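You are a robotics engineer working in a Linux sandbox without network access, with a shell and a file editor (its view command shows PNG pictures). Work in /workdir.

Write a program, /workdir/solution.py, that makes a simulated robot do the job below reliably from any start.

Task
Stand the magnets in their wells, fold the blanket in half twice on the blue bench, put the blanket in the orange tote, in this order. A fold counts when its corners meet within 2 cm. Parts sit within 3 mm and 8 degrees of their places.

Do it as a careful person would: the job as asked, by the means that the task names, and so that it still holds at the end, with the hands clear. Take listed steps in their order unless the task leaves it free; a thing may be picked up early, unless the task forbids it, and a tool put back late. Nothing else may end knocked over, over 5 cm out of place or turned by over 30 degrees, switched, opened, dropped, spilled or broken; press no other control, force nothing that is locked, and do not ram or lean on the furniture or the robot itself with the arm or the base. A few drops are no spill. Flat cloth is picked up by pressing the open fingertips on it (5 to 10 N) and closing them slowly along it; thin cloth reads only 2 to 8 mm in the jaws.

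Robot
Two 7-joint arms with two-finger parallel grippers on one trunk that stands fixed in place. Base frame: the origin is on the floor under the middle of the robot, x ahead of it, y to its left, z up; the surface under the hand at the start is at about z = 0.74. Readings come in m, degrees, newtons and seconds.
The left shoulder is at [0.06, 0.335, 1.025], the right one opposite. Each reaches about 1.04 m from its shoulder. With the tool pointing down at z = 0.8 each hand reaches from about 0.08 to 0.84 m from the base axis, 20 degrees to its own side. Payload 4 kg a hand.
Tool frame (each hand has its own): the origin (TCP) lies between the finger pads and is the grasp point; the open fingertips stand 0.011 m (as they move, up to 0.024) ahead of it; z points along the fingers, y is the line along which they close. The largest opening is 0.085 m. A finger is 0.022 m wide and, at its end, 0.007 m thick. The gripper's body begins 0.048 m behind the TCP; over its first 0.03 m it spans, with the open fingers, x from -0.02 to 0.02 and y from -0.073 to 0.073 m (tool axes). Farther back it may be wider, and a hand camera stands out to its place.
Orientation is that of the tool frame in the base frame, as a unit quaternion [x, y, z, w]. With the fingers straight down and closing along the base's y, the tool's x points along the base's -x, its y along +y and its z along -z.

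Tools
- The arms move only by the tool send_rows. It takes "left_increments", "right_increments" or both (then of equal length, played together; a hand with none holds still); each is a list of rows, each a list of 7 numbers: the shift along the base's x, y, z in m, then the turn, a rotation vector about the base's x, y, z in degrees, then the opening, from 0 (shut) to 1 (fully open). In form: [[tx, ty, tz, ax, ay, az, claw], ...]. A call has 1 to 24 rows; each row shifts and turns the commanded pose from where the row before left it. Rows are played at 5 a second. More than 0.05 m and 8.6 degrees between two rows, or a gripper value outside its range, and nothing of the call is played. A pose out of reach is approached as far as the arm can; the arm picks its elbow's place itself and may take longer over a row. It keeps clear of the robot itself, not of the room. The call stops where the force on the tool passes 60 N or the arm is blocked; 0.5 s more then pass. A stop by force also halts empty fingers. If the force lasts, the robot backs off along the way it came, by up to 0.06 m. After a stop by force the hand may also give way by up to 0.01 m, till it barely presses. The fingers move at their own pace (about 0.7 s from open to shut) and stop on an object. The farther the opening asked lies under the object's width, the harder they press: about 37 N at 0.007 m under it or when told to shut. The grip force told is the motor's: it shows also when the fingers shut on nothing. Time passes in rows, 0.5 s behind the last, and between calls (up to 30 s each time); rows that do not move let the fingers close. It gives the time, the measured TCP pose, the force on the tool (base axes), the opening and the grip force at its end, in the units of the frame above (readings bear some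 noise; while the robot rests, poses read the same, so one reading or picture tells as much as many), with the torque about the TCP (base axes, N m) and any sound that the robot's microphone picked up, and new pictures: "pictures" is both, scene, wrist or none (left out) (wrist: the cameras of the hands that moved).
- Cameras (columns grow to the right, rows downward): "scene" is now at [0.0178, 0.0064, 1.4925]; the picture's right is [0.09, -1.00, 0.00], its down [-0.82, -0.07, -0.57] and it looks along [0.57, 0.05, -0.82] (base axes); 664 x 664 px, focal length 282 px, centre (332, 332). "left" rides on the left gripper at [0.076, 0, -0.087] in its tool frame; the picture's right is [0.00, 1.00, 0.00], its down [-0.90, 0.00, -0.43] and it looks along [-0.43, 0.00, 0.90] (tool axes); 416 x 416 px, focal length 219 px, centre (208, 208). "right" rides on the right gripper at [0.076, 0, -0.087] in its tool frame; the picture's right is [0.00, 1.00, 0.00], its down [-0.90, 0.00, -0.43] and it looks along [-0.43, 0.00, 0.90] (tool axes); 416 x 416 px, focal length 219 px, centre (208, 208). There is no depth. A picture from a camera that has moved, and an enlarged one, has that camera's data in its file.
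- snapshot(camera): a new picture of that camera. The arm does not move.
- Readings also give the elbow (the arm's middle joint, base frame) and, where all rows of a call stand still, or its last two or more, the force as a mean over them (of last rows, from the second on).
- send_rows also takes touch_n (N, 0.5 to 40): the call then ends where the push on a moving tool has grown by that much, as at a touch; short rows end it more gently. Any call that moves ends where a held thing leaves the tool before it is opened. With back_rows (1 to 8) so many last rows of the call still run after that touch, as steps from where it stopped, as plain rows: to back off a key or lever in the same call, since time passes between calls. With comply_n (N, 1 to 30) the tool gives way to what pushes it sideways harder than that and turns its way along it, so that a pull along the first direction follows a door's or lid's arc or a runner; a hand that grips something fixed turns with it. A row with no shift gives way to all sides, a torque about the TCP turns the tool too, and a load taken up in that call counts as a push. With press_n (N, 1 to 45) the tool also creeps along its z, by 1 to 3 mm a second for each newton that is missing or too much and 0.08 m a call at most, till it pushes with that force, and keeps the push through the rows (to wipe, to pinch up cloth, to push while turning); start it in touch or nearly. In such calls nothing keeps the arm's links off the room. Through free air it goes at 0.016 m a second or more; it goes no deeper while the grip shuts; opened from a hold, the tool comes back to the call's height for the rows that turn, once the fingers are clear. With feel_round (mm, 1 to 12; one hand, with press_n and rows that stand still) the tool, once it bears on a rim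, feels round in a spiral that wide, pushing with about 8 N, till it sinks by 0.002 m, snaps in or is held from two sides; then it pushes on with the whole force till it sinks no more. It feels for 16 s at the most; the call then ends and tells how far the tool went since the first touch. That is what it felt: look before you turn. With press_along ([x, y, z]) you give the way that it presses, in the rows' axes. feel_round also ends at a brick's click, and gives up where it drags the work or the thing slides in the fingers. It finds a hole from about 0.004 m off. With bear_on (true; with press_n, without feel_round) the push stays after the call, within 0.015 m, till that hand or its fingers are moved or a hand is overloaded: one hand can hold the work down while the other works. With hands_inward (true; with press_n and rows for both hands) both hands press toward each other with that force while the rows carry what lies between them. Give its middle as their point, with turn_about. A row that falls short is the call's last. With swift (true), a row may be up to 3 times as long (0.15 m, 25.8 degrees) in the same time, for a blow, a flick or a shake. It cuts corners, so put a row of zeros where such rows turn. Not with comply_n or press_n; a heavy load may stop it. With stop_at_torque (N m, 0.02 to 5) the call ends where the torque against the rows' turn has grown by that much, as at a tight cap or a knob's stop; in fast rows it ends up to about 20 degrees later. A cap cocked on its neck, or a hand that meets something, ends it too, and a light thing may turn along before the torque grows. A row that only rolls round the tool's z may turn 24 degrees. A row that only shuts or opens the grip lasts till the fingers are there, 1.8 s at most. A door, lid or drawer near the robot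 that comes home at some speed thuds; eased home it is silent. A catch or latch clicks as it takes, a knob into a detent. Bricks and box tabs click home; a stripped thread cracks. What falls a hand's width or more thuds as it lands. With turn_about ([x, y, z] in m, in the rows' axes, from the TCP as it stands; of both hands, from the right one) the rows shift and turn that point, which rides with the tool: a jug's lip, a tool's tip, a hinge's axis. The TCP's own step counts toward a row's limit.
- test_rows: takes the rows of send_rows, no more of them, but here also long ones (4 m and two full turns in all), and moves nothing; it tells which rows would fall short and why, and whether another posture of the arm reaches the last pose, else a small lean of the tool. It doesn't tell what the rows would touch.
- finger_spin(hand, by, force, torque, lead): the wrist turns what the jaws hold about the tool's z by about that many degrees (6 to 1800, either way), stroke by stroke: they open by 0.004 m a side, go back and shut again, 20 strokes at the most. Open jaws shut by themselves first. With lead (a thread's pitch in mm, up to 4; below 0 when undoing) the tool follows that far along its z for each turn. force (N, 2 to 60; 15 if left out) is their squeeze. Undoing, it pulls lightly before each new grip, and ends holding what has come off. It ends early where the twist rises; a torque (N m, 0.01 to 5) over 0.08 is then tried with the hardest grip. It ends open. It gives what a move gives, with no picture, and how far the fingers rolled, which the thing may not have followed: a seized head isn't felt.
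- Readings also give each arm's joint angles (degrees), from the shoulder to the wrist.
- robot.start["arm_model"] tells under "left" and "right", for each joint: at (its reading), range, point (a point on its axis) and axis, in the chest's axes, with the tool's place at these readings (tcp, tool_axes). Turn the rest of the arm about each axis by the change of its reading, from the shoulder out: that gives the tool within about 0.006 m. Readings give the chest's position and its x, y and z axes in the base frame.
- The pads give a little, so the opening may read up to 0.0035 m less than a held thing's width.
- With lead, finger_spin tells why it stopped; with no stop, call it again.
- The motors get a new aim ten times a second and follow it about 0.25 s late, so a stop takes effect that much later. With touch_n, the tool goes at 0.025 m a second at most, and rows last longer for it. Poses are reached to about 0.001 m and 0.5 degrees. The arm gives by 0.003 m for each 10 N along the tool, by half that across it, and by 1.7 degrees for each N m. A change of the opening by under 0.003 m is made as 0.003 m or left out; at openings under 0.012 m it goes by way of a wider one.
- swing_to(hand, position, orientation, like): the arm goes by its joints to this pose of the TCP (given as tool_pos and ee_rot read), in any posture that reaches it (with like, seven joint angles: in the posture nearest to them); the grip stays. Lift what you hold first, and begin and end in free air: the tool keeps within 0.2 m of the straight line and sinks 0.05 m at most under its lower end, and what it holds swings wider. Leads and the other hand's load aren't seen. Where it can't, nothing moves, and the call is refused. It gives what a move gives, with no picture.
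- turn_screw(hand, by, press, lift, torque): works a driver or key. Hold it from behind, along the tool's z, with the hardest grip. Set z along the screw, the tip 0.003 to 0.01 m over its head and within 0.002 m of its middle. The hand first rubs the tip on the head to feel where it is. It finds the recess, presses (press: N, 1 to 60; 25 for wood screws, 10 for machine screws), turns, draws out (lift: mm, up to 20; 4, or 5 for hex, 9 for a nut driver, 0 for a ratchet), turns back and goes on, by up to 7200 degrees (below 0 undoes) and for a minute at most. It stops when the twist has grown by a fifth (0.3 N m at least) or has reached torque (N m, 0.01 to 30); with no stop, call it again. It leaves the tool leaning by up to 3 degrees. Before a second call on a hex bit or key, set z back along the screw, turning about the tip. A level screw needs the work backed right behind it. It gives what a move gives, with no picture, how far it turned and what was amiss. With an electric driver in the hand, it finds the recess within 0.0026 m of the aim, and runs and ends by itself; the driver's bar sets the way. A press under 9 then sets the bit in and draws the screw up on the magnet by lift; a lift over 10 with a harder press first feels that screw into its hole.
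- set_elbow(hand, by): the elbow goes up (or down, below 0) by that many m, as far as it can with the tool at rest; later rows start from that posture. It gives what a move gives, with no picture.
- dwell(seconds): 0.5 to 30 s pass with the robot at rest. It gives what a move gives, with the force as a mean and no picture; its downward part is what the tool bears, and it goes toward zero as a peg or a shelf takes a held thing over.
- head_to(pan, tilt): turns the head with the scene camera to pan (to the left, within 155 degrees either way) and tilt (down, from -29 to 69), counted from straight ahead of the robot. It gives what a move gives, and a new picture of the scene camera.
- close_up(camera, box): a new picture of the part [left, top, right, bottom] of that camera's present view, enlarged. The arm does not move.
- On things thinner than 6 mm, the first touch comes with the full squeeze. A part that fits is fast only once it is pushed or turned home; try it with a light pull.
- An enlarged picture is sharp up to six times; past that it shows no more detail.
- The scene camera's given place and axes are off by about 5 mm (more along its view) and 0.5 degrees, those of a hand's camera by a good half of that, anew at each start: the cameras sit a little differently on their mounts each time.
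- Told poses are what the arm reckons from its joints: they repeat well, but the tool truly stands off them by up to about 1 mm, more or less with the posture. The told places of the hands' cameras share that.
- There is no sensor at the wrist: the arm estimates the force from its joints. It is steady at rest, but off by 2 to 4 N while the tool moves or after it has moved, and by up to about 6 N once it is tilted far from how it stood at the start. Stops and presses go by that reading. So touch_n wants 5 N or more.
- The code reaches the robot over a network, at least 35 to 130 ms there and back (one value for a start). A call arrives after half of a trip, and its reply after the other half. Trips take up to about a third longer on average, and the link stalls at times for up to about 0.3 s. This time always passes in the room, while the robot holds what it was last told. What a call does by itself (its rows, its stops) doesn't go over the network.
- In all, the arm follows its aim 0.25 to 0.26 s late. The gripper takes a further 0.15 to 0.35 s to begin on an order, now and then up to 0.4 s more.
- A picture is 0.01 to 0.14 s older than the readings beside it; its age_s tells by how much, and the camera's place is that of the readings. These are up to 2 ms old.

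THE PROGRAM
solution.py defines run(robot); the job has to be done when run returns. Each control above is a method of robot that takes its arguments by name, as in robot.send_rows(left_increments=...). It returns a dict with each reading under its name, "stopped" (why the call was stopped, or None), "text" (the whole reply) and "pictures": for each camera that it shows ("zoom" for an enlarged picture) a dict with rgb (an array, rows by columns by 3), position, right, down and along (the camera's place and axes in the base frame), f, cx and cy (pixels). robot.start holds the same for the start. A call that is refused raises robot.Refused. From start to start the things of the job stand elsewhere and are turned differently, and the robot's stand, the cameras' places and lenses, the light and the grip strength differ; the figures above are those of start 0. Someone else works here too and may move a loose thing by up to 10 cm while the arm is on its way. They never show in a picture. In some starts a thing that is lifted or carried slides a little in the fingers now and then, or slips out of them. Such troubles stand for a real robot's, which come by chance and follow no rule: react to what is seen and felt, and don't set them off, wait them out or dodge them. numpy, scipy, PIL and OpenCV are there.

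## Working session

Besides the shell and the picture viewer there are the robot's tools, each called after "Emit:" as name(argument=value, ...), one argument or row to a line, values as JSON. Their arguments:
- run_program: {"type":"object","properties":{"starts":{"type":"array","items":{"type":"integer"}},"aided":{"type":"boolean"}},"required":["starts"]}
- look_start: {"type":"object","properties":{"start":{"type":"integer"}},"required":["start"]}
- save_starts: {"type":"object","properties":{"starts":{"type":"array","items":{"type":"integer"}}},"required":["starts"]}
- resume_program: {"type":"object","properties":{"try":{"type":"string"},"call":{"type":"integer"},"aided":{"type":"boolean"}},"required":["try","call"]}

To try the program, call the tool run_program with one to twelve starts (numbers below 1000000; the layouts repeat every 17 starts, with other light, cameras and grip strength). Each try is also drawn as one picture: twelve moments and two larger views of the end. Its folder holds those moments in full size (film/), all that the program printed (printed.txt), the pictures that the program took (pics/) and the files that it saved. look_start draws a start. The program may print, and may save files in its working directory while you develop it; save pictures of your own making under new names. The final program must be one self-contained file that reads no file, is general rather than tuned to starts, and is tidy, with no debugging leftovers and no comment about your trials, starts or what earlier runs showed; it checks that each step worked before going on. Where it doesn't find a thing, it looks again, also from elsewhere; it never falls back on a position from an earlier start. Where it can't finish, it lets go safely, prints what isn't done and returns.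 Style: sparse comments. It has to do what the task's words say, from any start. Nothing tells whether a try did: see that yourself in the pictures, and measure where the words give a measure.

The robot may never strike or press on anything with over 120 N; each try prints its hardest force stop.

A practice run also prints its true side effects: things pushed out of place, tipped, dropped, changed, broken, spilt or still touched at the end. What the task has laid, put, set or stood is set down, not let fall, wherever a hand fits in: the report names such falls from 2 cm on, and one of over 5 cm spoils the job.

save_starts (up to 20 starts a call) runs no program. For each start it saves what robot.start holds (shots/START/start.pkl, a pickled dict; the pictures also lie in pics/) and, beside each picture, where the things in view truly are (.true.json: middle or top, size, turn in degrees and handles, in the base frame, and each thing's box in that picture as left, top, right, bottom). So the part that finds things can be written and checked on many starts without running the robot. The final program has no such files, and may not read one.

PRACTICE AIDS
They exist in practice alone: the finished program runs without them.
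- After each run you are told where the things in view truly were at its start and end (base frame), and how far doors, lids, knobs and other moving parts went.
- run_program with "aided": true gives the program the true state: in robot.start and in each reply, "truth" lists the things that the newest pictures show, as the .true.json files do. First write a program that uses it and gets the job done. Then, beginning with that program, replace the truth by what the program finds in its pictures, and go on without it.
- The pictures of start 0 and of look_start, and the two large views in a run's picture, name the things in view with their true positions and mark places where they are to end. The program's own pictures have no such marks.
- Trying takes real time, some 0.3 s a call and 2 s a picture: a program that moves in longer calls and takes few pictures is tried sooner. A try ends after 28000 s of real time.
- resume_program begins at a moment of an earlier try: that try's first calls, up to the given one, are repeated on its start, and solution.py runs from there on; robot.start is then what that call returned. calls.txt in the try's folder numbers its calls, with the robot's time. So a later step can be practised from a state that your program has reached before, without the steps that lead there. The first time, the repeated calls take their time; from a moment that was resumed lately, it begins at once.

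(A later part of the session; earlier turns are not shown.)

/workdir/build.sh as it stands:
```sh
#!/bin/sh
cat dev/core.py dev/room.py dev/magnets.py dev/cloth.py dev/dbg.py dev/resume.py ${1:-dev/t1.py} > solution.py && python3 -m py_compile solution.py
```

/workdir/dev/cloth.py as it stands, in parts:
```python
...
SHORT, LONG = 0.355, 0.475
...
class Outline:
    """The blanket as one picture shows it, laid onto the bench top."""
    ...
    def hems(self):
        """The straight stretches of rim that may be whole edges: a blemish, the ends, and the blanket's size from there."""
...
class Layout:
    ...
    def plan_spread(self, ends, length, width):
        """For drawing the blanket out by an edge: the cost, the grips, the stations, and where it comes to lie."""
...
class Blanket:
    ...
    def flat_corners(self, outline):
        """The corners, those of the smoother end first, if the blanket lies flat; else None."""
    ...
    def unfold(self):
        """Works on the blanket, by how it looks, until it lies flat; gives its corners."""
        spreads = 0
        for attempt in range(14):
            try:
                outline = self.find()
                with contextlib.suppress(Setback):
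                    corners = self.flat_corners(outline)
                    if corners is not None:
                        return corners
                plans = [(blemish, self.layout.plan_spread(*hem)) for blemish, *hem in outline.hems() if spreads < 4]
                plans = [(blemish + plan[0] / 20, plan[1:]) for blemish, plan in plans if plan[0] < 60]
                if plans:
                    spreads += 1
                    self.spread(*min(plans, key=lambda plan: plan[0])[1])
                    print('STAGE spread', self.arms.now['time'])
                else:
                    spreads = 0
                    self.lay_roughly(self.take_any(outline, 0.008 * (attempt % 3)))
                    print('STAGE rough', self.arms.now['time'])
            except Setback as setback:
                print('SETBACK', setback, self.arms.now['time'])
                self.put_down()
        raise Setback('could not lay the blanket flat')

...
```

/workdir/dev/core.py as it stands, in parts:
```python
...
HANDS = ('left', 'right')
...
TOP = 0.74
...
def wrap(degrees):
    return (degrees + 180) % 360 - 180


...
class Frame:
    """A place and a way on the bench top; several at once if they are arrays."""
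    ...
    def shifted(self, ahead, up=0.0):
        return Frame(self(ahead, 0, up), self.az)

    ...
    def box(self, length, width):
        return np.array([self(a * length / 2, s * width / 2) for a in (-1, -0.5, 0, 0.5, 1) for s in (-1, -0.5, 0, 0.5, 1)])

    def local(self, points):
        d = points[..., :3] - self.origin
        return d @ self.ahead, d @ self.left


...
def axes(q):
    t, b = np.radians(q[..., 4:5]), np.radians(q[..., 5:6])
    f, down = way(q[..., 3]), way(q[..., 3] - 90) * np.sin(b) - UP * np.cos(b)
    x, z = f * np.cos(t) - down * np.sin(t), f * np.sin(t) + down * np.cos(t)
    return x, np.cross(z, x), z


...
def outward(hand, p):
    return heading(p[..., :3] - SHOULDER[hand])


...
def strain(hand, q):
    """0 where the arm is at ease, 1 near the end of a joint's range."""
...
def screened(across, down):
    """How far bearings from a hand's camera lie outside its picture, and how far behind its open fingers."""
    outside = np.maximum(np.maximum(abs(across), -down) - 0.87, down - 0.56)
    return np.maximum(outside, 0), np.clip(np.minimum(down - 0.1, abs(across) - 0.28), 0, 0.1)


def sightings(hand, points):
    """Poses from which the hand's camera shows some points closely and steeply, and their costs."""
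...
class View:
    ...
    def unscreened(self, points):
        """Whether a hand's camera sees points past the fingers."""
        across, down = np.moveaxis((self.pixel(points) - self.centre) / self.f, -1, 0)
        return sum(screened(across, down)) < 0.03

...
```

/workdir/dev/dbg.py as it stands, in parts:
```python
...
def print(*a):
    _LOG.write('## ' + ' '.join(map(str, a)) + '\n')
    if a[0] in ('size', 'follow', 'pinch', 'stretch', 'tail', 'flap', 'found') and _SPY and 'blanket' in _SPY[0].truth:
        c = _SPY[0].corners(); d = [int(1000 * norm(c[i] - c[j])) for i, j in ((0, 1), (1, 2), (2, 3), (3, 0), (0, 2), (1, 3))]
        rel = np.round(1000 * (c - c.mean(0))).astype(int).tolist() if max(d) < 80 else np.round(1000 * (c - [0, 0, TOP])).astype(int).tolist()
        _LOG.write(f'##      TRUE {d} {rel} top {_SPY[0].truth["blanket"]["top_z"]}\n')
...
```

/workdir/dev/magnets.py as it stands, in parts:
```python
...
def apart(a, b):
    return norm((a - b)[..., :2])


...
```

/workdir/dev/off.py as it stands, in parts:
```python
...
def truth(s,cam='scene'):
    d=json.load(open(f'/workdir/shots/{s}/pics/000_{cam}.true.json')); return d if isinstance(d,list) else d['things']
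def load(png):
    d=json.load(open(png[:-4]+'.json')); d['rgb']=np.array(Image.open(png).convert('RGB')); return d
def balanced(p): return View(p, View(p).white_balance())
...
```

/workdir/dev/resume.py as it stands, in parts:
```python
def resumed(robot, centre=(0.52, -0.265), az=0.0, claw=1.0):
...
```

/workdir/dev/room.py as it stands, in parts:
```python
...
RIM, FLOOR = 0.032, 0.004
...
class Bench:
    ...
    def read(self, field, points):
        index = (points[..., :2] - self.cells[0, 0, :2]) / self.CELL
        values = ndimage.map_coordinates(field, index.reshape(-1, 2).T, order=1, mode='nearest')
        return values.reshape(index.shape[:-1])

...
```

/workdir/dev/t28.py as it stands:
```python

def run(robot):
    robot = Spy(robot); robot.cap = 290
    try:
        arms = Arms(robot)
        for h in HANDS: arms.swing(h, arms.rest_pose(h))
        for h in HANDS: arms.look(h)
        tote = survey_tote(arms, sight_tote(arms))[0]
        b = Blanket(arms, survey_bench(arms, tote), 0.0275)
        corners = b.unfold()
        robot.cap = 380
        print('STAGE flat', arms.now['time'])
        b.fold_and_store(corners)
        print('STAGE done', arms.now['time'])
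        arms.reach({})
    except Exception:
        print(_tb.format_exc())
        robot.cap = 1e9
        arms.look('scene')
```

```bash
cd /workdir && cat > dev/chk3.py <<'E'
exec(open('/workdir/dev/off.py').read()); exec(open('/workdir/dev/resume.py').read())
np.set_printoptions(precision=3,suppress=True,linewidth=200,legacy='1.25')
class R: start={}
def setup(s):
    T={t['name']:t for t in truth(s%17)}['tote']
    arms,bench=resumed(R,T['centre'][:2],wrap(T['yaw']+90.0)); return arms,bench
if __name__=='__main__':
  for f,s in (('062_start0/pics/084_left',0),('062_start0/pics/101_left',0),('062_start15/pics/064_left',15),('060_start15/pics/084_left',15),('060_start2/pics/077_left',2)):
    arms,bench=setup(s); b=Blanket(arms,bench,0.0275); print('==',f)
    o=Outline(balanced(load('runs/'+f+'.png')),bench,bench.tote(0,0.4))
    print('hidden',(~o.view.unscreened(o.rim)).mean())
    try: print(b.flat_corners(o))
    except Setback as e: print(e)
    for bl,*hem in o.hems():
        t=time.time(); p=b.layout.plan_spread(*hem); print('  blemish',bl,'cost',p[0],'%.1fs'%(time.time()-t), bench.tote.local(p[3].mean(0)))
  for s in (2,3,4,15,1,7,9):
    arms,bench=setup(s); tote=bench.tote
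    for name,pts in (('tote',tote.shifted(0,RIM).box(0.42,0.3)),('heap',Frame(tote(0.03,0.42),tote.az).box(0.4,0.4)),('rough',Frame(tote(0,0.4),tote.az).box(SHORT+.06,LONG+.06)),('sheet',Frame(tote(0.06,0.33),tote.az).box(LONG+.06,SHORT+.06)),('half',Frame(tote(-0.06,0.33),tote.az).box(LONG/2+.08,SHORT+.08)),('packet',Frame(tote(-0.06,0.27),tote.az).box(LONG/2+.08,SHORT/2+.08))):
        t=time.time(); o={h:sightings(h,pts) for h in HANDS}; h=min(o,key=lambda h:o[h][1].min()); q=o[h][0][o[h][1].argmin()]
        x,y,z=axes(q); rays=pts-(q[:3]+0.076*x-0.111*z); d=rays@(0.9*z-0.43*x); a,b_=screened(rays@y/d,rays@(-0.9*x-0.43*z)/d)
        print(s,name,h,'cost %.1f'%o[h][1].min(),'up %.2f'%(q[2]-TOP),'back %.2f'%apart(q[:3],pts.mean(0)),'turn %d tilt %d'%(wrap(q[3]-outward(h,pts.mean(0))),q[4]),'strain %.1f'%strain(h,q),'out %.2f shade %.2f/%d'%(a.max(),b_.max(),(b_>0).sum()),'%.2fs'%(time.time()-t))
E
python3 dev/chk3.py
```

```text
rough [(223.9, 'left', 7.5), (1.2, 'right', 0.0)]
== 062_start0/pics/084_left
hidden 0.3801801801801802
an edge of the blanket is not where it should be
hem 0.355 0.038 1.74 0.025 -259.6466794977506 [0.586 0.054 0.74 ]
spreading [7.7, 98.5, 5.0]
  blemish 8.186661267514044 cost 5.025214684334063 0.7s (0.057499999999999996, 0.33000000000000035)
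rough [(223.9, 'left', 7.5), (1.2, 'right', 0.0)]
== 062_start0/pics/101_left
hidden 0.11415094339622642
size [-6.783 -9.308] [-22.367 -50.638] [2.872 1.77  1.153 2.037] [5.132 3.569 0.    0.711] [0.09156883, 0.60668504] [0.436 0.349 0.904 0.371 0.444 0.017 0.907 0.066]
None
hem 0.475 0.012 0.44 0.021 -86.65534831839422 [0.668 0.357 0.74 ]
spreading [808.2, 12.5, 797.3]
  blemish 2.4812679486231386 cost 12.528158464717146 0.8s (-0.004999999999999449, 0.3850000000000007)
hem 0.475 0.037 1.69 0.089 -264.8943463307539 [0.688 0.037 0.74 ]
spreading [8.1, 37.4, 5.8]
  blemish 9.243313453216201 cost 5.838919249247343 0.7s (-0.0025000000000002798, 0.3800000000000005)
hem 0.355 0.041 1.52 0.029 -178.6295502812428 [0.903 0.214 0.74 ]
spreading [683.1, 1822.1, 681.3]
  blemish 7.711410438311928 cost 681.2903181296783 0.7s (0.057499999999999996, 0.33000000000000035)
rough [(2.7, 'left', 7.5), (0.9, 'right', 0.0)]
== 062_start15/pics/064_left
hidden 0.272078501338091
size [-95.436 -44.491] [-5.038 -4.811] [1.095 1.22  2.003 1.806] [1.88  5.597 2.67  0.   ] [0.12345591, 1.0633523] [ 0.769 -0.143  0.784  0.236  0.42  -0.12   0.441  0.31 ]
None
hem 0.475 0.039 0.82 0.017 -3.9451864311141662 [0.431 0.098 0.74 ]
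spreading [21.2, 6.1, 19.0]
  blemish 5.02673922160462 cost 6.050706162498299 0.7s (-0.004999999999999449, 0.3850000000000008)
hem 0.355 0.003 0.39 0.009 85.60129436599348 [ 0.592 -0.133  0.74 ]
spreading [11.7, 35.2, 9.4]
  blemish 1.6233295724370935 cost 9.384179482703434 0.6s (0.057499999999999996, 0.4100000000000004)
rough [(2.7, 'left', 7.5), (0.9, 'right', 0.0)]
== 060_start15/pics/084_left
hidden 0.09036860879904875
None
rough [(475.7, 'left', 7.5), (1.4, 'right', 0.0)]
== 060_start2/pics/077_left
hidden 0.20483091787439614
size [-38.015 -68.046] [-62.987 -53.426] [14.129  2.959  1.025 13.743] [ 6.815  0.    26.694  6.314] [0.26785567, 1.8051276] [0.916 0.392 0.488 0.477 0.841 0.109 0.44  0.179]
None
hem 0.355 0.013 0.01 0.326 -102.39271415389422 [0.745 0.421 0.74 ]
spreading [1508.1, 653.9, 1511.8]
  blemish 7.174105751416507 cost 653.9499561551933 0.7s (0.07000000000000073, 0.3250000000000008)
2 tote right cost 1.9 up 0.39 back 0.04 turn 15 tilt 18 strain 0.0 out 0.00 shade 0.00/0 0.05s
2 heap left cost 2.0 up 0.36 back 0.04 turn -15 tilt 12 strain 0.0 out 0.00 shade 0.00/1 0.04s
2 rough left cost 2.3 up 0.39 back 0.08 turn 0 tilt 12 strain 0.0 out 0.00 shade 0.00/0 0.04s
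2 sheet left cost 2.8 up 0.43 back 0.12 turn -30 tilt 24 strain 0.0 out 0.00 shade 0.00/1 0.04s
2 half left cost 1.9 up 0.32 back 0.04 turn 15 tilt 6 strain 0.0 out 0.00 shade 0.00/0 0.04s
2 packet left cost 1.5 up 0.25 back 0.04 turn 0 tilt 12 strain 0.0 out 0.00 shade 0.00/1 0.04s
3 tote right cost 1.9 up 0.39 back 0.04 turn 0 tilt 12 strain 0.0 out 0.00 shade 0.00/0 0.04s
3 heap left cost 2.0 up 0.36 back 0.04 turn -15 tilt 12 strain 0.0 out 0.00 shade 0.00/1 0.04s
3 rough left cost 2.5 up 0.43 back 0.08 turn 15 tilt 12 strain 0.0 out 0.00 shade 0.01/1 0.04s
3 sheet left cost 2.8 up 0.47 back 0.12 turn 0 tilt 18 strain 0.1 out 0.00 shade 0.00/1 0.04s
3 half left cost 1.9 up 0.29 back 0.08 turn 15 tilt 12 strain 0.0 out 0.00 shade 0.00/0 0.04s
3 packet left cost 1.4 up 0.22 back 0.04 turn -15 tilt 18 strain 0.0 out 0.00 shade 0.00/1 0.04s
4 tote right cost 2.1 up 0.39 back 0.00 turn -15 tilt 6 strain 0.0 out 0.00 shade 0.00/0 0.04s
4 heap right cost 2.0 up 0.36 back 0.04 turn 15 tilt 18 strain 0.0 out 0.00 shade 0.00/1 0.04s
4 rough right cost 2.5 up 0.39 back 0.08 turn -45 tilt 12 strain 0.0 out 0.00 shade 0.00/1 0.04s
4 sheet right cost 2.5 up 0.47 back 0.08 turn 0 tilt 18 strain 0.0 out 0.00 shade 0.00/0 0.04s
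4 half right cost 2.0 up 0.29 back 0.04 turn -45 tilt 6 strain 0.0 out 0.00 shade 0.00/0 0.04s
4 packet right cost 1.6 up 0.22 back 0.08 turn 45 tilt 12 strain 0.0 out 0.00 shade 0.00/1 0.04s
15 tote right cost 2.0 up 0.39 back 0.04 turn 30 tilt 12 strain 0.0 out 0.00 shade 0.00/0 0.04s
15 heap left cost 2.0 up 0.36 back 0.04 turn -15 tilt 18 strain 0.0 out 0.00 shade 0.00/0 0.04s
15 rough left cost 2.5 up 0.43 back 0.08 turn -15 tilt 18 strain 0.0 out 0.00 shade 0.00/0 0.04s
15 sheet right cost 2.8 up 0.39 back 0.12 turn 0 tilt 24 strain 0.0 out 0.00 shade 0.01/1 0.04s
15 half left cost 1.9 up 0.29 back 0.04 turn 30 tilt 6 strain 0.0 out 0.00 shade 0.00/0 0.04s
15 packet left cost 1.5 up 0.25 back 0.04 turn 0 tilt 12 strain 0.0 out 0.00 shade 0.00/0 0.04s
1 tote right cost 2.0 up 0.39 back 0.04 turn 30 tilt 12 strain 0.0 out 0.00 shade 0.00/0 0.04s
1 heap left cost 2.0 up 0.36 back 0.04 turn -15 tilt 18 strain 0.0 out 0.00 shade 0.00/0 0.04s
1 rough left cost 2.6 up 0.47 back 0.04 turn 0 tilt 12 strain 0.1 out 0.00 shade 0.01/1 0.04s
1 sheet left cost 2.6 up 0.39 back 0.04 turn -30 tilt 18 strain 0.0 out 0.00 shade 0.03/2 0.04s
1 half left cost 1.9 up 0.29 back 0.08 turn 30 tilt 12 strain 0.0 out 0.00 shade 0.00/1 0.04s
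1 packet left cost 1.4 up 0.22 back 0.04 turn 0 tilt 18 strain 0.0 out 0.00 shade 0.00/0 0.04s
7 tote right cost 1.9 up 0.39 back 0.04 turn -15 tilt 12 strain 0.0 out 0.00 shade 0.00/0 0.04s
7 heap right cost 2.0 up 0.36 back 0.04 turn 15 tilt 18 strain 0.0 out 0.00 shade 0.00/1 0.04s
7 rough right cost 2.4 up 0.39 back 0.08 turn -30 tilt 12 strain 0.0 out 0.00 shade 0.00/0 0.04s
7 sheet right cost 2.5 up 0.47 back 0.08 turn 15 tilt 18 strain 0.0 out 0.00 shade 0.00/0 0.04s
7 half left cost 1.9 up 0.36 back 0.04 turn 0 tilt 18 strain 0.0 out 0.00 shade 0.00/0 0.04s
7 packet left cost 1.5 up 0.22 back 0.04 turn 15 tilt 18 strain 0.0 out 0.00 shade 0.00/1 0.04s
9 tote right cost 1.9 up 0.36 back 0.04 turn -30 tilt 12 strain 0.0 out 0.00 shade 0.00/0 0.04s
9 heap left cost 2.0 up 0.36 back 0.04 turn 0 tilt 18 strain 0.0 out 0.00 shade 0.01/1 0.04s
9 rough right cost 2.4 up 0.39 back 0.04 turn -30 tilt 6 strain 0.0 out 0.00 shade 0.00/0 0.04s
9 sheet right cost 2.5 up 0.47 back 0.04 turn 0 tilt 12 strain 0.1 out 0.00 shade 0.01/1 0.04s
9 half left cost 2.1 up 0.36 back 0.04 turn 15 tilt 12 strain 0.1 out 0.00 shade 0.00/0 0.04s
9 packet left cost 1.4 up 0.22 back 0.04 turn 0 tilt 18 strain 0.0 out 0.00 shade 0.00/1 0.04s
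```

```bash
cd /workdir && sed -i 's/if plan\[0\] < 60\]/if plan[0] < 35]/' dev/cloth.py && ./build.sh dev/t28.py; cat > dev/s2.sh <<'E'
#!/bin/sh
for d in $(ls -d runs/$1_start* | sort -t t -k3 -n); do echo "== $d"; grep -E "^## (${2:-STAGE|SETBACK|stretch|size|hem})|Error|Setback:" $d/log.txt | grep -v 'raise ' | cut -c4-${3:-170} | sed -E 's/([0-9]\.[0-9]{3})[0-9]+/\1/g' | awk '/^stretch/{printf "%s ", $2; p=1; next} {if(p)printf "\n"; p=0; print}'; done
E
```

```text
(no output)
```

Emit:
run_program(
  starts=[0,1,2,3,4,5,7,9,12,13,14,15],
  aided=true,
)

```text
start 0: the program ran to its end; ended at 292 s after 95 calls; force stops 0; side effects: spark blanket is still touched; picture: runs/066_start0/film.png
truly, at the start (base frame, m): magnet middle [0.465, -0.28, 0.757], turned -68.0 degrees; magnet middle [0.524, -0.27, 0.757], turned -90.0 degrees; magnet middle [0.585, -0.275, 0.757], turned -85.0 degrees; magnet middle [0.642, -0.289, 0.757], turned -78.0 degrees; magnet middle [0.853, -0.202, 0.757], turned 141.0 degrees; blanket middle [0.613, 0.373, 0.76], its own corners [[0.459, 0.328, 0.741], [0.58, 0.3, 0.741], [0.656, 0.43, 0.741], [0.667, 0.32, 0.741]], 25% lying open; orange tote top [0.647, -0.115, 0.744], turned -90.0 degrees; small wire spool middle [0.55, -0.478, 0.769], turned -90.0 degrees; spool washer middle [0.66, -0.435, 0.745], turned -90.0 degrees; tote middle [0.62, -0.115, 0.756], turned -90.0 degrees; brake disc middle [0.66, -0.51, 0.745], turned -90.0 degrees; brake spring middle [0.71, -0.575, 0.75], turned -90.0 degrees
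truly, at the end (base frame, m): magnet middle [0.524, -0.27, 0.757], turned -90.0 degrees; blanket middle [0.757, 0.36, 0.795], its own corners [[0.549, 0.227, 0.742], [0.662, 0.24, 0.743], [0.817, 0.455, 1.022], [0.699, 0.415, 0.749]], 30% lying open; blue bench top [0.725, 0.384, 0.74], turned 90.0 degrees; orange tote top [0.647, -0.115, 0.744], turned -90.0 degrees; firebrick liner middle [0.74, 0.624, 0.803], turned -90.0 degrees; firebrick liner middle [0.74, 0.676, 0.803], turned -90.0 degrees; liner comb middle [0.74, 0.65, 0.752], turned -90.0 degrees; tote middle [0.62, -0.115, 0.756], turned -90.0 degrees; flue top middle [0.6, 0.647, 0.75], turned -90.0 degrees; fire grate middle [0.48, 0.65, 0.752], turned 0.0 degrees; leaflet middle [0.924, 0.825, 0.873], turned -90.0 degrees

start 1: the program ran to its end; ended at 292 s after 98 calls; force stops 0; side effects: none; picture: runs/066_start1/film.png
truly, at the start (base frame, m): magnet middle [0.575, -0.422, 0.757], turned 58.0 degrees; magnet middle [0.352, -0.42, 0.757], turned 84.0 degrees; magnet middle [0.464, -0.437, 0.757], turned -59.0 degrees; magnet middle [0.646, -0.451, 0.757], turned -143.0 degrees; magnet middle [0.78, -0.303, 0.757], turned -150.0 degrees; blanket middle [0.621, 0.149, 0.76], its own corners [[0.463, 0.176, 0.741], [0.582, 0.106, 0.741], [0.682, 0.225, 0.746], [0.626, 0.102, 0.741]], 23% lying open; blue bench top [0.625, 0.234, 0.74], turned 90.0 degrees; orange tote top [0.548, -0.265, 0.744], turned -90.0 degrees; spool washer middle [0.56, -0.585, 0.745], turned -90.0 degrees; small wire spool middle [0.45, -0.628, 0.769], turned -90.0 degrees; tote middle [0.52, -0.265, 0.756], turned -90.0 degrees; brake disc middle [0.56, -0.66, 0.745], turned -90.0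 degrees; brake spring middle [0.61, -0.725, 0.75], turned -90.0 degrees; wing nut middle [0.61, -0.795, 0.75], turned -90.0 degrees
truly, at the end (base frame, m): magnet middle [0.575, -0.422, 0.757], turned 58.0 degrees; magnet middle [0.352, -0.42, 0.757], turned 84.0 degrees; magnet middle [0.464, -0.437, 0.757], turned -59.0 degrees; magnet middle [0.646, -0.451, 0.757], turned -143.0 degrees; magnet middle [0.78, -0.303, 0.757], turned -150.0 degrees; blanket middle [0.516, 0.118, 0.742], its own corners [[0.685, -0.118, 0.746], [0.404, -0.117, 0.742], [0.383, 0.357, 0.741], [0.691, 0.353, 0.743]], 90% lying open; blue bench top [0.625, 0.234, 0.74], turned 90.0 degrees; orange tote top [0.548, -0.265, 0.744], turned -90.0 degrees; fire grate middle [0.38, 0.5, 0.752], turned 0.0 degrees; flue top middle [0.5, 0.497, 0.75], turned -90.0 degrees; tote middle [0.52, -0.265, 0.756], turned -90.0 degrees; firebrick liner middle [0.64, 0.474, 0.803], turned -90.0 degrees; liner comb middle [0.64, 0.5, 0.752], turned -90.0 degrees; firebrick liner middle [0.64, 0.526, 0.803], turned -90.0 degrees; burner foot plate middle [0.525, 0.675, 0.746], turned -90.0 degrees

start 2: the program ran to its end; ended at 292 s after 107 calls; force stops 0; side effects: spark blanket is still touched; picture: runs/066_start2/film.png
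truly, at the start (base frame, m): magnet middle [0.494, -0.23, 0.757], turned -92.0 degrees; magnet middle [0.55, -0.253, 0.757], turned 2.0 degrees; magnet middle [0.622, -0.236, 0.757], turned -80.0 degrees; magnet middle [0.886, -0.148, 0.757], turned -121.0 degrees; magnet middle [0.778, -0.253, 0.757], turned -119.0 degrees; blanket middle [0.64, 0.321, 0.765], its own corners [[0.501, 0.353, 0.741], [0.606, 0.287, 0.741], [0.72, 0.382, 0.741], [0.679, 0.27, 0.756]], 19% lying open; blue bench top [0.725, 0.434, 0.74], turned 90.0 degrees; orange tote top [0.648, -0.065, 0.744], turned -90.0 degrees; tote middle [0.62, -0.065, 0.756], turned -90.0 degrees; small wire spool middle [0.55, -0.428, 0.769], turned -90.0 degrees; spool washer middle [0.66, -0.385, 0.745], turned -90.0 degrees; brake disc middle [0.66, -0.46, 0.745], turned -90.0 degrees; brake spring middle [0.71, -0.525, 0.75], turned -90.0 degrees
truly, at the end (base frame, m): magnet middle [0.494, -0.23, 0.757], turned -92.0 degrees; magnet middle [0.55, -0.253, 0.757], turned 2.0 degrees; magnet middle [0.622, -0.236, 0.757], turned -80.0 degrees; magnet middle [0.886, -0.148, 0.757], turned -121.0 degrees; magnet middle [0.778, -0.253, 0.757], turned -119.0 degrees; blanket middle [0.68, 0.301, 0.771], its own corners [[0.67, 0.297, 0.746], [0.668, 0.304, 0.741], [0.672, 0.24, 0.787], [0.628, 0.261, 0.741]], 11% lying open; blue bench top [0.725, 0.434, 0.74], turned 90.0 degrees; orange tote top [0.633, 0.003, 0.744], turned -90.0 degrees; tote middle [0.605, 0.003, 0.756], turned -90.0 degrees; small wire spool middle [0.55, -0.428, 0.769], turned -90.0 degrees; firebrick liner middle [0.74, 0.674, 0.803], turned -90.0 degrees; spool washer middle [0.66, -0.385, 0.745], turned -90.0 degrees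; brake disc middle [0.66, -0.46, 0.745], turned -90.0 degrees; liner comb middle [0.74, 0.7, 0.752], turned -90.0 degrees; flue top middle [0.6, 0.697, 0.75], turned -90.0 degrees; firebrick liner middle [0.74, 0.726, 0.803], turned -90.0 degrees

start 3: the program ran to its end; ended at 293 s after 98 calls; force stops 0; side effects: spark blanket is still touched; picture: runs/066_start3/film.png
truly, at the start (base frame, m): magnet middle [0.471, -0.334, 0.757], turned -115.0 degrees; magnet middle [0.526, -0.323, 0.757], turned -81.0 degrees; magnet middle [0.625, -0.342, 0.757], turned -108.0 degrees; magnet middle [0.689, -0.344, 0.757], turned -30.0 degrees; magnet middle [0.783, -0.338, 0.757], turned -167.0 degrees; blanket middle [0.68, 0.36, 0.762], its own corners [[0.526, 0.327, 0.741], [0.646, 0.288, 0.741], [0.743, 0.435, 0.741], [0.685, 0.331, 0.774]], 24% lying open; blue bench top [0.725, 0.334, 0.74], turned 90.0 degrees; orange tote top [0.648, -0.165, 0.744], turned -90.0 degrees; tote middle [0.62, -0.165, 0.756], turned -90.0 degrees; small wire spool middle [0.55, -0.528, 0.769], turned -90.0 degrees; spool washer middle [0.66, -0.485, 0.745], turned -90.0 degrees
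truly, at the end (base frame, m): magnet middle [0.471, -0.334, 0.757], turned -115.0 degrees; magnet middle [0.526, -0.323, 0.757], turned -81.0 degrees; magnet middle [0.625, -0.342, 0.757], turned -108.0 degrees; blanket middle [0.551, 0.164, 0.748], its own corners [[0.449, 0.453, 0.743], [0.512, 0.147, 0.741], [0.764, -0.015, 0.754], [0.456, 0.029, 0.761]], 45% lying open; blue bench top [0.725, 0.334, 0.74], turned 90.0 degrees; orange tote top [0.648, -0.165, 0.744], turned -90.0 degrees; tote middle [0.62, -0.165, 0.756], turned -90.0 degrees

start 4: the program ran to its end; ended at 291 s after 94 calls; force stops 0; side effects: spark blanket is still touched; picture: runs/066_start4/film.png
truly, at the start (base frame, m): magnet middle [0.118, -0.632, 0.757], turned -135.0 degrees; magnet middle [0.089, -0.683, 0.757], turned 15.0 degrees; magnet middle [0.174, -0.711, 0.757], turned -128.0 degrees; magnet middle [0.056, -0.618, 0.757], turned 143.0 degrees; magnet middle [0.293, -0.823, 0.757], turned 54.0 degrees; blanket middle [0.622, -0.399, 0.764], its own corners [[0.52, -0.291, 0.741], [0.562, -0.413, 0.741], [0.712, -0.373, 0.751], [0.617, -0.429, 0.775]], 20% lying open; blue bench top [0.749, -0.347, 0.74], turned 45.0 degrees; orange tote top [0.341, -0.645, 0.744], turned -135.0 degrees; small wire spool middle [0.015, -0.833, 0.769], turned -135.0 degrees; spool washer middle [0.124, -0.88, 0.745], turned -135.0 degrees; tote middle [0.322, -0.626, 0.756], turned -135.0 degrees; brake disc middle [0.071, -0.933, 0.745], turned -135.0 degrees
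truly, at the end (base frame, m): magnet middle [0.089, -0.683, 0.757], turned 15.0 degrees; magnet middle [0.056, -0.618, 0.757], turned 143.0 degrees; blanket middle [0.58, -0.35, 0.747], its own corners [[0.363, -0.33, 0.746], [0.589, -0.585, 0.768], [0.866, -0.305, 0.741], [0.609, -0.073, 0.76]], 85% lying open; blue bench top [0.749, -0.347, 0.74], turned 45.0 degrees; orange tote top [0.341, -0.645, 0.744], turned -135.0 degrees; tote middle [0.322, -0.626, 0.756], turned -135.0 degrees

start 5: the program ran to its end; ended at 296 s after 102 calls; force stops 0; side effects: spark blanket is still touched; picture: runs/066_start5/film.png
truly, at the start (base frame, m): magnet middle [0.425, -0.43, 0.757], turned -90.0 degrees; magnet middle [0.477, -0.434, 0.757], turned -71.0 degrees; magnet middle [0.64, -0.44, 0.757], turned 102.0 degrees; magnet middle [0.377, -0.431, 0.757], turned 89.0 degrees; magnet middle [0.888, -0.389, 0.757], turned -118.0 degrees; blanket middle [0.578, 0.116, 0.764], its own corners [[0.439, 0.112, 0.741], [0.537, 0.081, 0.741], [0.62, 0.202, 0.741], [0.702, 0.179, 0.768]], 20% lying open; blue bench top [0.675, 0.234, 0.74], turned 90.0 degrees; orange tote top [0.598, -0.265, 0.744], turned -90.0 degrees; spool washer middle [0.61, -0.585, 0.745], turned -90.0 degrees; small wire spool middle [0.5, -0.628, 0.769], turned -90.0 degrees; tote middle [0.57, -0.265, 0.756], turned -90.0 degrees; brake disc middle [0.61, -0.66, 0.745], turned -90.0 degrees; brake spring middle [0.66, -0.725, 0.75], turned -90.0 degrees; wing nut middle [0.66, -0.795, 0.75], turned -90.0 degrees
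truly, at the end (base frame, m): magnet middle [0.425, -0.43, 0.757], turned -90.0 degrees; magnet middle [0.477, -0.434, 0.757], turned -71.0 degrees; magnet middle [0.64, -0.44, 0.757], turned 102.0 degrees; magnet middle [0.377, -0.431, 0.757], turned 89.0 degrees; magnet middle [0.888, -0.389, 0.757], turned -118.0 degrees; blanket middle [0.346, 0.165, 1.014], its own corners [[0.313, -0.003, 0.784], [0.37, 0.31, 0.796], [0.393, 0.332, 1.187], [0.323, 0.006, 1.193]], 10% lying open; blue bench top [0.675, 0.234, 0.74], turned 90.0 degrees; orange tote top [0.598, -0.265, 0.744], turned -90.0 degrees

start 7: the program ran to its end; ended at 291 s after 105 calls; force stops 0; side effects: spark blanket is still touched; picture: runs/066_start7/film.png
truly, at the start (base frame, m): magnet middle [0.383, -0.619, 0.757], turned -81.0 degrees; magnet middle [0.45, -0.63, 0.757], turned -93.0 degrees; magnet middle [0.521, -0.64, 0.757], turned -110.0 degrees; magnet middle [0.626, -0.649, 0.757], turned 128.0 degrees; magnet middle [0.79, -0.635, 0.757], turned 82.0 degrees; blanket middle [0.647, -0.032, 0.764], its own corners [[0.502, -0.005, 0.741], [0.597, -0.083, 0.741], [0.716, 0.001, 0.743], [0.658, -0.046, 0.776]], 22% lying open; blue bench top [0.625, 0.034, 0.74], turned 90.0 degrees; orange tote top [0.548, -0.465, 0.744], turned -90.0 degrees; tote middle [0.52, -0.465, 0.756], turned -90.0 degrees; spool washer middle [0.56, -0.785, 0.745], turned -90.0 degrees; small wire spool middle [0.45, -0.828, 0.769], turned -90.0 degrees; fire grate middle [0.38, 0.3, 0.752], turned 0.0 degrees; brake disc middle [0.56, -0.86, 0.745], turned -90.0 degrees; flue top middle [0.5, 0.297, 0.75], turned -90.0 degrees
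truly, at the end (base frame, m): magnet middle [0.383, -0.619, 0.757], turned -81.0 degrees; magnet middle [0.45, -0.63, 0.757], turned -93.0 degrees; magnet middle [0.521, -0.64, 0.757], turned -110.0 degrees; magnet middle [0.626, -0.649, 0.757], turned 128.0 degrees; magnet middle [0.79, -0.635, 0.757], turned 82.0 degrees; blanket middle [0.452, -0.023, 0.752], its own corners [[0.4, -0.213, 0.741], [0.456, -0.05, 0.741], [0.68, 0.101, 0.745], [0.347, 0.139, 0.752]], 38% lying open; blue bench top [0.625, 0.034, 0.74], turned 90.0 degrees; fire grate middle [0.38, 0.3, 0.752], turned 0.0 degrees; firebrick liner middle [0.64, 0.274, 0.803], turned -90.0 degrees; liner comb middle [0.64, 0.3, 0.752], turned -90.0 degrees; flue top middle [0.5, 0.297, 0.75], turned -90.0 degrees; firebrick liner middle [0.64, 0.326, 0.803], turned -90.0 degrees; burner foot plate middle [0.525, 0.475, 0.746], turned -90.0 degrees; leaflet middle [0.824, 0.475, 0.873], turned -90.0 degrees

start 9: the program ran to its end; ended at 292 s after 97 calls; force stops 0; side effects: camp leaflet is still touched; spark blanket is still touched; picture: runs/066_start9/film.png
truly, at the start (base frame, m): magnet middle [0.514, -0.682, 0.757], turned -70.0 degrees; magnet middle [0.336, -0.682, 0.757], turned 54.0 degrees; magnet middle [0.782, -0.639, 0.757], turned -75.0 degrees; magnet middle [0.451, -0.679, 0.757], turned 142.0 degrees; magnet middle [0.697, -0.604, 0.757], turned -121.0 degrees; blanket middle [0.542, -0.132, 0.761], its own corners [[0.39, -0.113, 0.741], [0.503, -0.157, 0.741], [0.607, -0.084, 0.741], [0.527, -0.178, 0.744]], 23% lying open; blue bench top [0.575, -0.016, 0.74], turned 90.0 degrees; orange tote top [0.497, -0.515, 0.744], turned -90.0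 degrees; tote middle [0.47, -0.515, 0.756], turned -90.0 degrees; fire grate middle [0.33, 0.25, 0.752], turned 0.0 degrees; spool washer middle [0.51, -0.835, 0.745], turned -90.0 degrees; flue top middle [0.45, 0.247, 0.75], turned -90.0 degrees; firebrick liner middle [0.59, 0.224, 0.803], turned -90.0 degrees; small wire spool middle [0.4, -0.878, 0.769], turned -90.0 degrees; firebrick liner middle [0.59, 0.276, 0.803], turned -90.0 degrees; brake disc middle [0.51, -0.91, 0.745], turned -90.0 degrees
truly, at the end (base frame, m): magnet middle [0.782, -0.639, 0.757], turned -75.0 degrees; magnet middle [0.697, -0.604, 0.757], turned -121.0 degrees; blanket middle [0.581, -0.03, 0.743], its own corners [[0.75, -0.201, 0.751], [0.769, 0.149, 0.741], [0.344, 0.143, 0.741], [0.356, -0.212, 0.742]], 90% lying open; blue bench top [0.575, -0.016, 0.74], turned 90.0 degrees; orange tote top [0.497, -0.515, 0.744], turned -90.0 degrees; firebrick liner middle [0.59, 0.224, 0.803], turned -90.0 degrees; liner comb middle [0.59, 0.25, 0.752], turned -90.0 degrees; firebrick liner middle [0.59, 0.276, 0.803], turned -90.0 degrees; leaflet middle [0.789, 0.422, 0.873], turned -86.0 degrees; flue top middle [0.45, 0.247, 0.75], turned -90.0 degrees; burner foot plate middle [0.475, 0.425, 0.746], turned -90.0 degrees; fire grate middle [0.33, 0.25, 0.752], turned 0.0 degrees; tote middle [0.47, -0.515, 0.756], turned -90.0 degrees

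start 12: the program ran to its end; ended at 291 s after 94 calls; force stops 0; side effects: spark blanket is still touched; picture: runs/066_start12/film.png
truly, at the start (base frame, m): magnet middle [0.352, -0.437, 0.757], turned 57.0 degrees; magnet middle [0.507, -0.418, 0.757], turned -75.0 degrees; magnet middle [0.617, -0.434, 0.757], turned 1.0 degrees; magnet middle [0.558, -0.445, 0.757], turned -91.0 degrees; magnet middle [0.72, -0.42, 0.757], turned 174.0 degrees; blanket middle [0.614, 0.114, 0.763], its own corners [[0.463, 0.073, 0.741], [0.595, 0.067, 0.741], [0.648, 0.197, 0.744], [0.634, 0.077, 0.761]], 21% lying open; blue bench top [0.625, 0.234, 0.74], turned 90.0 degrees; orange tote top [0.547, -0.265, 0.744], turned -90.0 degrees; small wire spool middle [0.45, -0.628, 0.769], turned -90.0 degrees; spool washer middle [0.56, -0.585, 0.745], turned -90.0 degrees; brake disc middle [0.56, -0.66, 0.745], turned -90.0 degrees; tote middle [0.52, -0.265, 0.756], turned -90.0 degrees; brake spring middle [0.61, -0.725, 0.75], turned -90.0 degrees
truly, at the end (base frame, m): magnet middle [0.352, -0.437, 0.757], turned 57.0 degrees; magnet middle [0.507, -0.418, 0.757], turned -75.0 degrees; magnet middle [0.617, -0.434, 0.757], turned 1.0 degrees; magnet middle [0.558, -0.445, 0.757], turned -91.0 degrees; magnet middle [0.72, -0.42, 0.757], turned 174.0 degrees; blanket middle [0.44, 0.188, 0.745], its own corners [[0.286, 0.428, 0.717], [0.595, 0.4, 0.769], [0.572, -0.056, 0.761], [0.302, -0.044, 0.711]], 82% lying open; blue bench top [0.625, 0.234, 0.74], turned 90.0 degrees; orange tote top [0.547, -0.265, 0.744], turned -90.0 degrees; firebrick liner middle [0.64, 0.474, 0.803], turned -90.0 degrees; liner comb middle [0.64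, 0.5, 0.752], turned -90.0 degrees; flue top middle [0.5, 0.497, 0.75], turned -90.0 degrees; firebrick liner middle [0.64, 0.526, 0.803], turned -90.0 degrees; fire grate middle [0.38, 0.5, 0.752], turned 0.0 degrees; tote middle [0.52, -0.265, 0.756], turned -90.0 degrees; burner foot plate middle [0.525, 0.675, 0.746], turned -90.0 degrees; leaflet middle [0.824, 0.675, 0.873], turned -90.0 degrees

start 13: the program ran to its end; ended at 296 s after 101 calls; force stops 0; side effects: none; picture: runs/066_start13/film.png
truly, at the start (base frame, m): magnet middle [0.593, -0.337, 0.757], turned -62.0 degrees; magnet middle [0.446, -0.322, 0.757], turned 61.0 degrees; magnet middle [0.514, -0.332, 0.757], turned -58.0 degrees; magnet middle [0.847, -0.289, 0.757], turned -79.0 degrees; magnet middle [0.764, -0.321, 0.757], turned -75.0 degrees; blanket middle [0.657, 0.248, 0.761], its own corners [[0.514, 0.231, 0.741], [0.618, 0.191, 0.741], [0.706, 0.341, 0.741], [0.697, 0.222, 0.785]], 21% lying open; blue bench top [0.725, 0.334, 0.74], turned 90.0 degrees; orange tote top [0.648, -0.165, 0.744], turned -90.0 degrees; tote middle [0.62, -0.165, 0.756], turned -90.0 degrees; small wire spool middle [0.55, -0.528, 0.769], turned -90.0 degrees; spool washer middle [0.66, -0.485, 0.745], turned -90.0 degrees; brake disc middle [0.66, -0.56, 0.745], turned -90.0 degrees; brake spring middle [0.71, -0.625, 0.75], turned -90.0 degrees
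truly, at the end (base frame, m): magnet middle [0.593, -0.337, 0.757], turned -62.0 degrees; magnet middle [0.446, -0.322, 0.757], turned 61.0 degrees; magnet middle [0.514, -0.332, 0.757], turned -58.0 degrees; magnet middle [0.847, -0.289, 0.757], turned -79.0 degrees; magnet middle [0.764, -0.321, 0.757], turned -75.0 degrees; blanket middle [0.684, 0.156, 0.742], its own corners [[0.918, 0.009, 0.741], [0.915, 0.323, 0.742], [0.449, 0.334, 0.742], [0.454, -0.022, 0.741]], 95% lying open; blue bench top [0.725, 0.334, 0.74], turned 90.0 degrees; orange tote top [0.648, -0.165, 0.744], turned -90.0 degrees; small wire spool middle [0.55, -0.528, 0.769], turned -90.0 degrees; tote middle [0.62, -0.165, 0.756], turned -90.0 degrees; spool washer middle [0.66, -0.485, 0.745], turned -90.0 degrees; brake disc middle [0.66, -0.56, 0.745], turned -90.0 degrees

start 14: the program ran to its end; ended at 291 s after 101 calls; force stops 0; side effects: spark blanket is still touched; picture: runs/066_start14/film.png
truly, at the start (base frame, m): magnet middle [0.446, -0.398, 0.757], turned -44.0 degrees; magnet middle [0.526, -0.384, 0.757], turned -37.0 degrees; magnet middle [0.61, -0.38, 0.757], turned -103.0 degrees; magnet middle [0.666, -0.382, 0.757], turned -92.0 degrees; magnet middle [0.776, -0.392, 0.757], turned -81.0 degrees; blanket middle [0.66, 0.293, 0.762], its own corners [[0.518, 0.248, 0.741], [0.635, 0.244, 0.741], [0.69, 0.373, 0.743], [0.679, 0.256, 0.757]], 22% lying open; blue bench top [0.725, 0.284, 0.74], turned 90.0 degrees; orange tote top [0.648, -0.215, 0.744], turned -90.0 degrees; small wire spool middle [0.55, -0.578, 0.769], turned -90.0 degrees; spool washer middle [0.66, -0.535, 0.745], turned -90.0 degrees; tote middle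 [0.62, -0.215, 0.756], turned -90.0 degrees; brake disc middle [0.66, -0.61, 0.745], turned -90.0 degrees; brake spring middle [0.71, -0.675, 0.75], turned -90.0 degrees
truly, at the end (base frame, m): magnet middle [0.446, -0.398, 0.757], turned -44.0 degrees; magnet middle [0.526, -0.384, 0.757], turned -37.0 degrees; magnet middle [0.61, -0.38, 0.757], turned -103.0 degrees; magnet middle [0.666, -0.382, 0.757], turned -92.0 degrees; magnet middle [0.776, -0.392, 0.757], turned -81.0 degrees; blanket middle [0.688, 0.205, 0.745], its own corners [[0.881, 0.031, 0.777], [0.926, 0.348, 0.743], [0.461, 0.393, 0.741], [0.463, 0.037, 0.741]], 88% lying open; blue bench top [0.725, 0.284, 0.74], turned 90.0 degrees; orange tote top [0.648, -0.215, 0.744], turned -90.0 degrees; tote middle [0.62, -0.215, 0.756], turned -90.0 degrees; small wire spool middle [0.55, -0.578, 0.769], turned -90.0 degrees; spool washer middle [0.66, -0.535, 0.745], turned -90.0 degrees; firebrick liner middle [0.74, 0.524, 0.803], turned -90.0 degrees; brake disc middle [0.66, -0.61, 0.745], turned -90.0 degrees

start 15: the program ran to its end; ended at 292 s after 101 calls; force stops 0; side effects: spark blanket is still touched; picture: runs/066_start15/film.png
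truly, at the start (base frame, m): magnet middle [0.505, -0.431, 0.757], turned -141.0 degrees; magnet middle [0.909, -0.353, 0.757], turned -84.0 degrees; magnet middle [0.585, -0.427, 0.757], turned -69.0 degrees; magnet middle [0.679, -0.433, 0.757], turned -93.0 degrees; magnet middle [0.749, -0.461, 0.757], turned -172.0 degrees; blanket middle [0.625, 0.162, 0.761], its own corners [[0.487, 0.107, 0.741], [0.625, 0.114, 0.741], [0.644, 0.267, 0.752], [0.639, 0.113, 0.741]], 22% lying open; blue bench top [0.725, 0.234, 0.74], turned 90.0 degrees; orange tote top [0.647, -0.265, 0.744], turned -90.0 degrees; tote middle [0.62, -0.265, 0.756], turned -90.0 degrees; small wire spool middle [0.55, -0.628, 0.769], turned -90.0 degrees; spool washer middle [0.66, -0.585, 0.745], turned -90.0 degrees; brake disc middle [0.66, -0.66, 0.745], turned -90.0 degrees
truly, at the end (base frame, m): magnet middle [0.505, -0.431, 0.757], turned -141.0 degrees; magnet middle [0.909, -0.353, 0.757], turned -84.0 degrees; magnet middle [0.585, -0.427, 0.757], turned -69.0 degrees; magnet middle [0.679, -0.433, 0.757], turned -93.0 degrees; magnet middle [0.749, -0.461, 0.757], turned -172.0 degrees; blanket middle [0.622, 0.113, 0.987], its own corners [[0.605, 0.331, 1.124], [0.58, 0.312, 0.869], [0.606, -0.102, 0.828], [0.589, -0.054, 1.096]], 17% lying open; blue bench top [0.725, 0.234, 0.74], turned 90.0 degrees; orange tote top [0.647, -0.265, 0.744], turned -90.0 degrees; firebrick liner middle [0.74, 0.474, 0.803], turned -90.0 degrees; firebrick liner middle [0.74, 0.526, 0.803], turned -90.0 degrees; flue top middle [0.6, 0.497, 0.75], turned -90.0 degrees; tote middle [0.62, -0.265, 0.756], turned -90.0 degrees
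```

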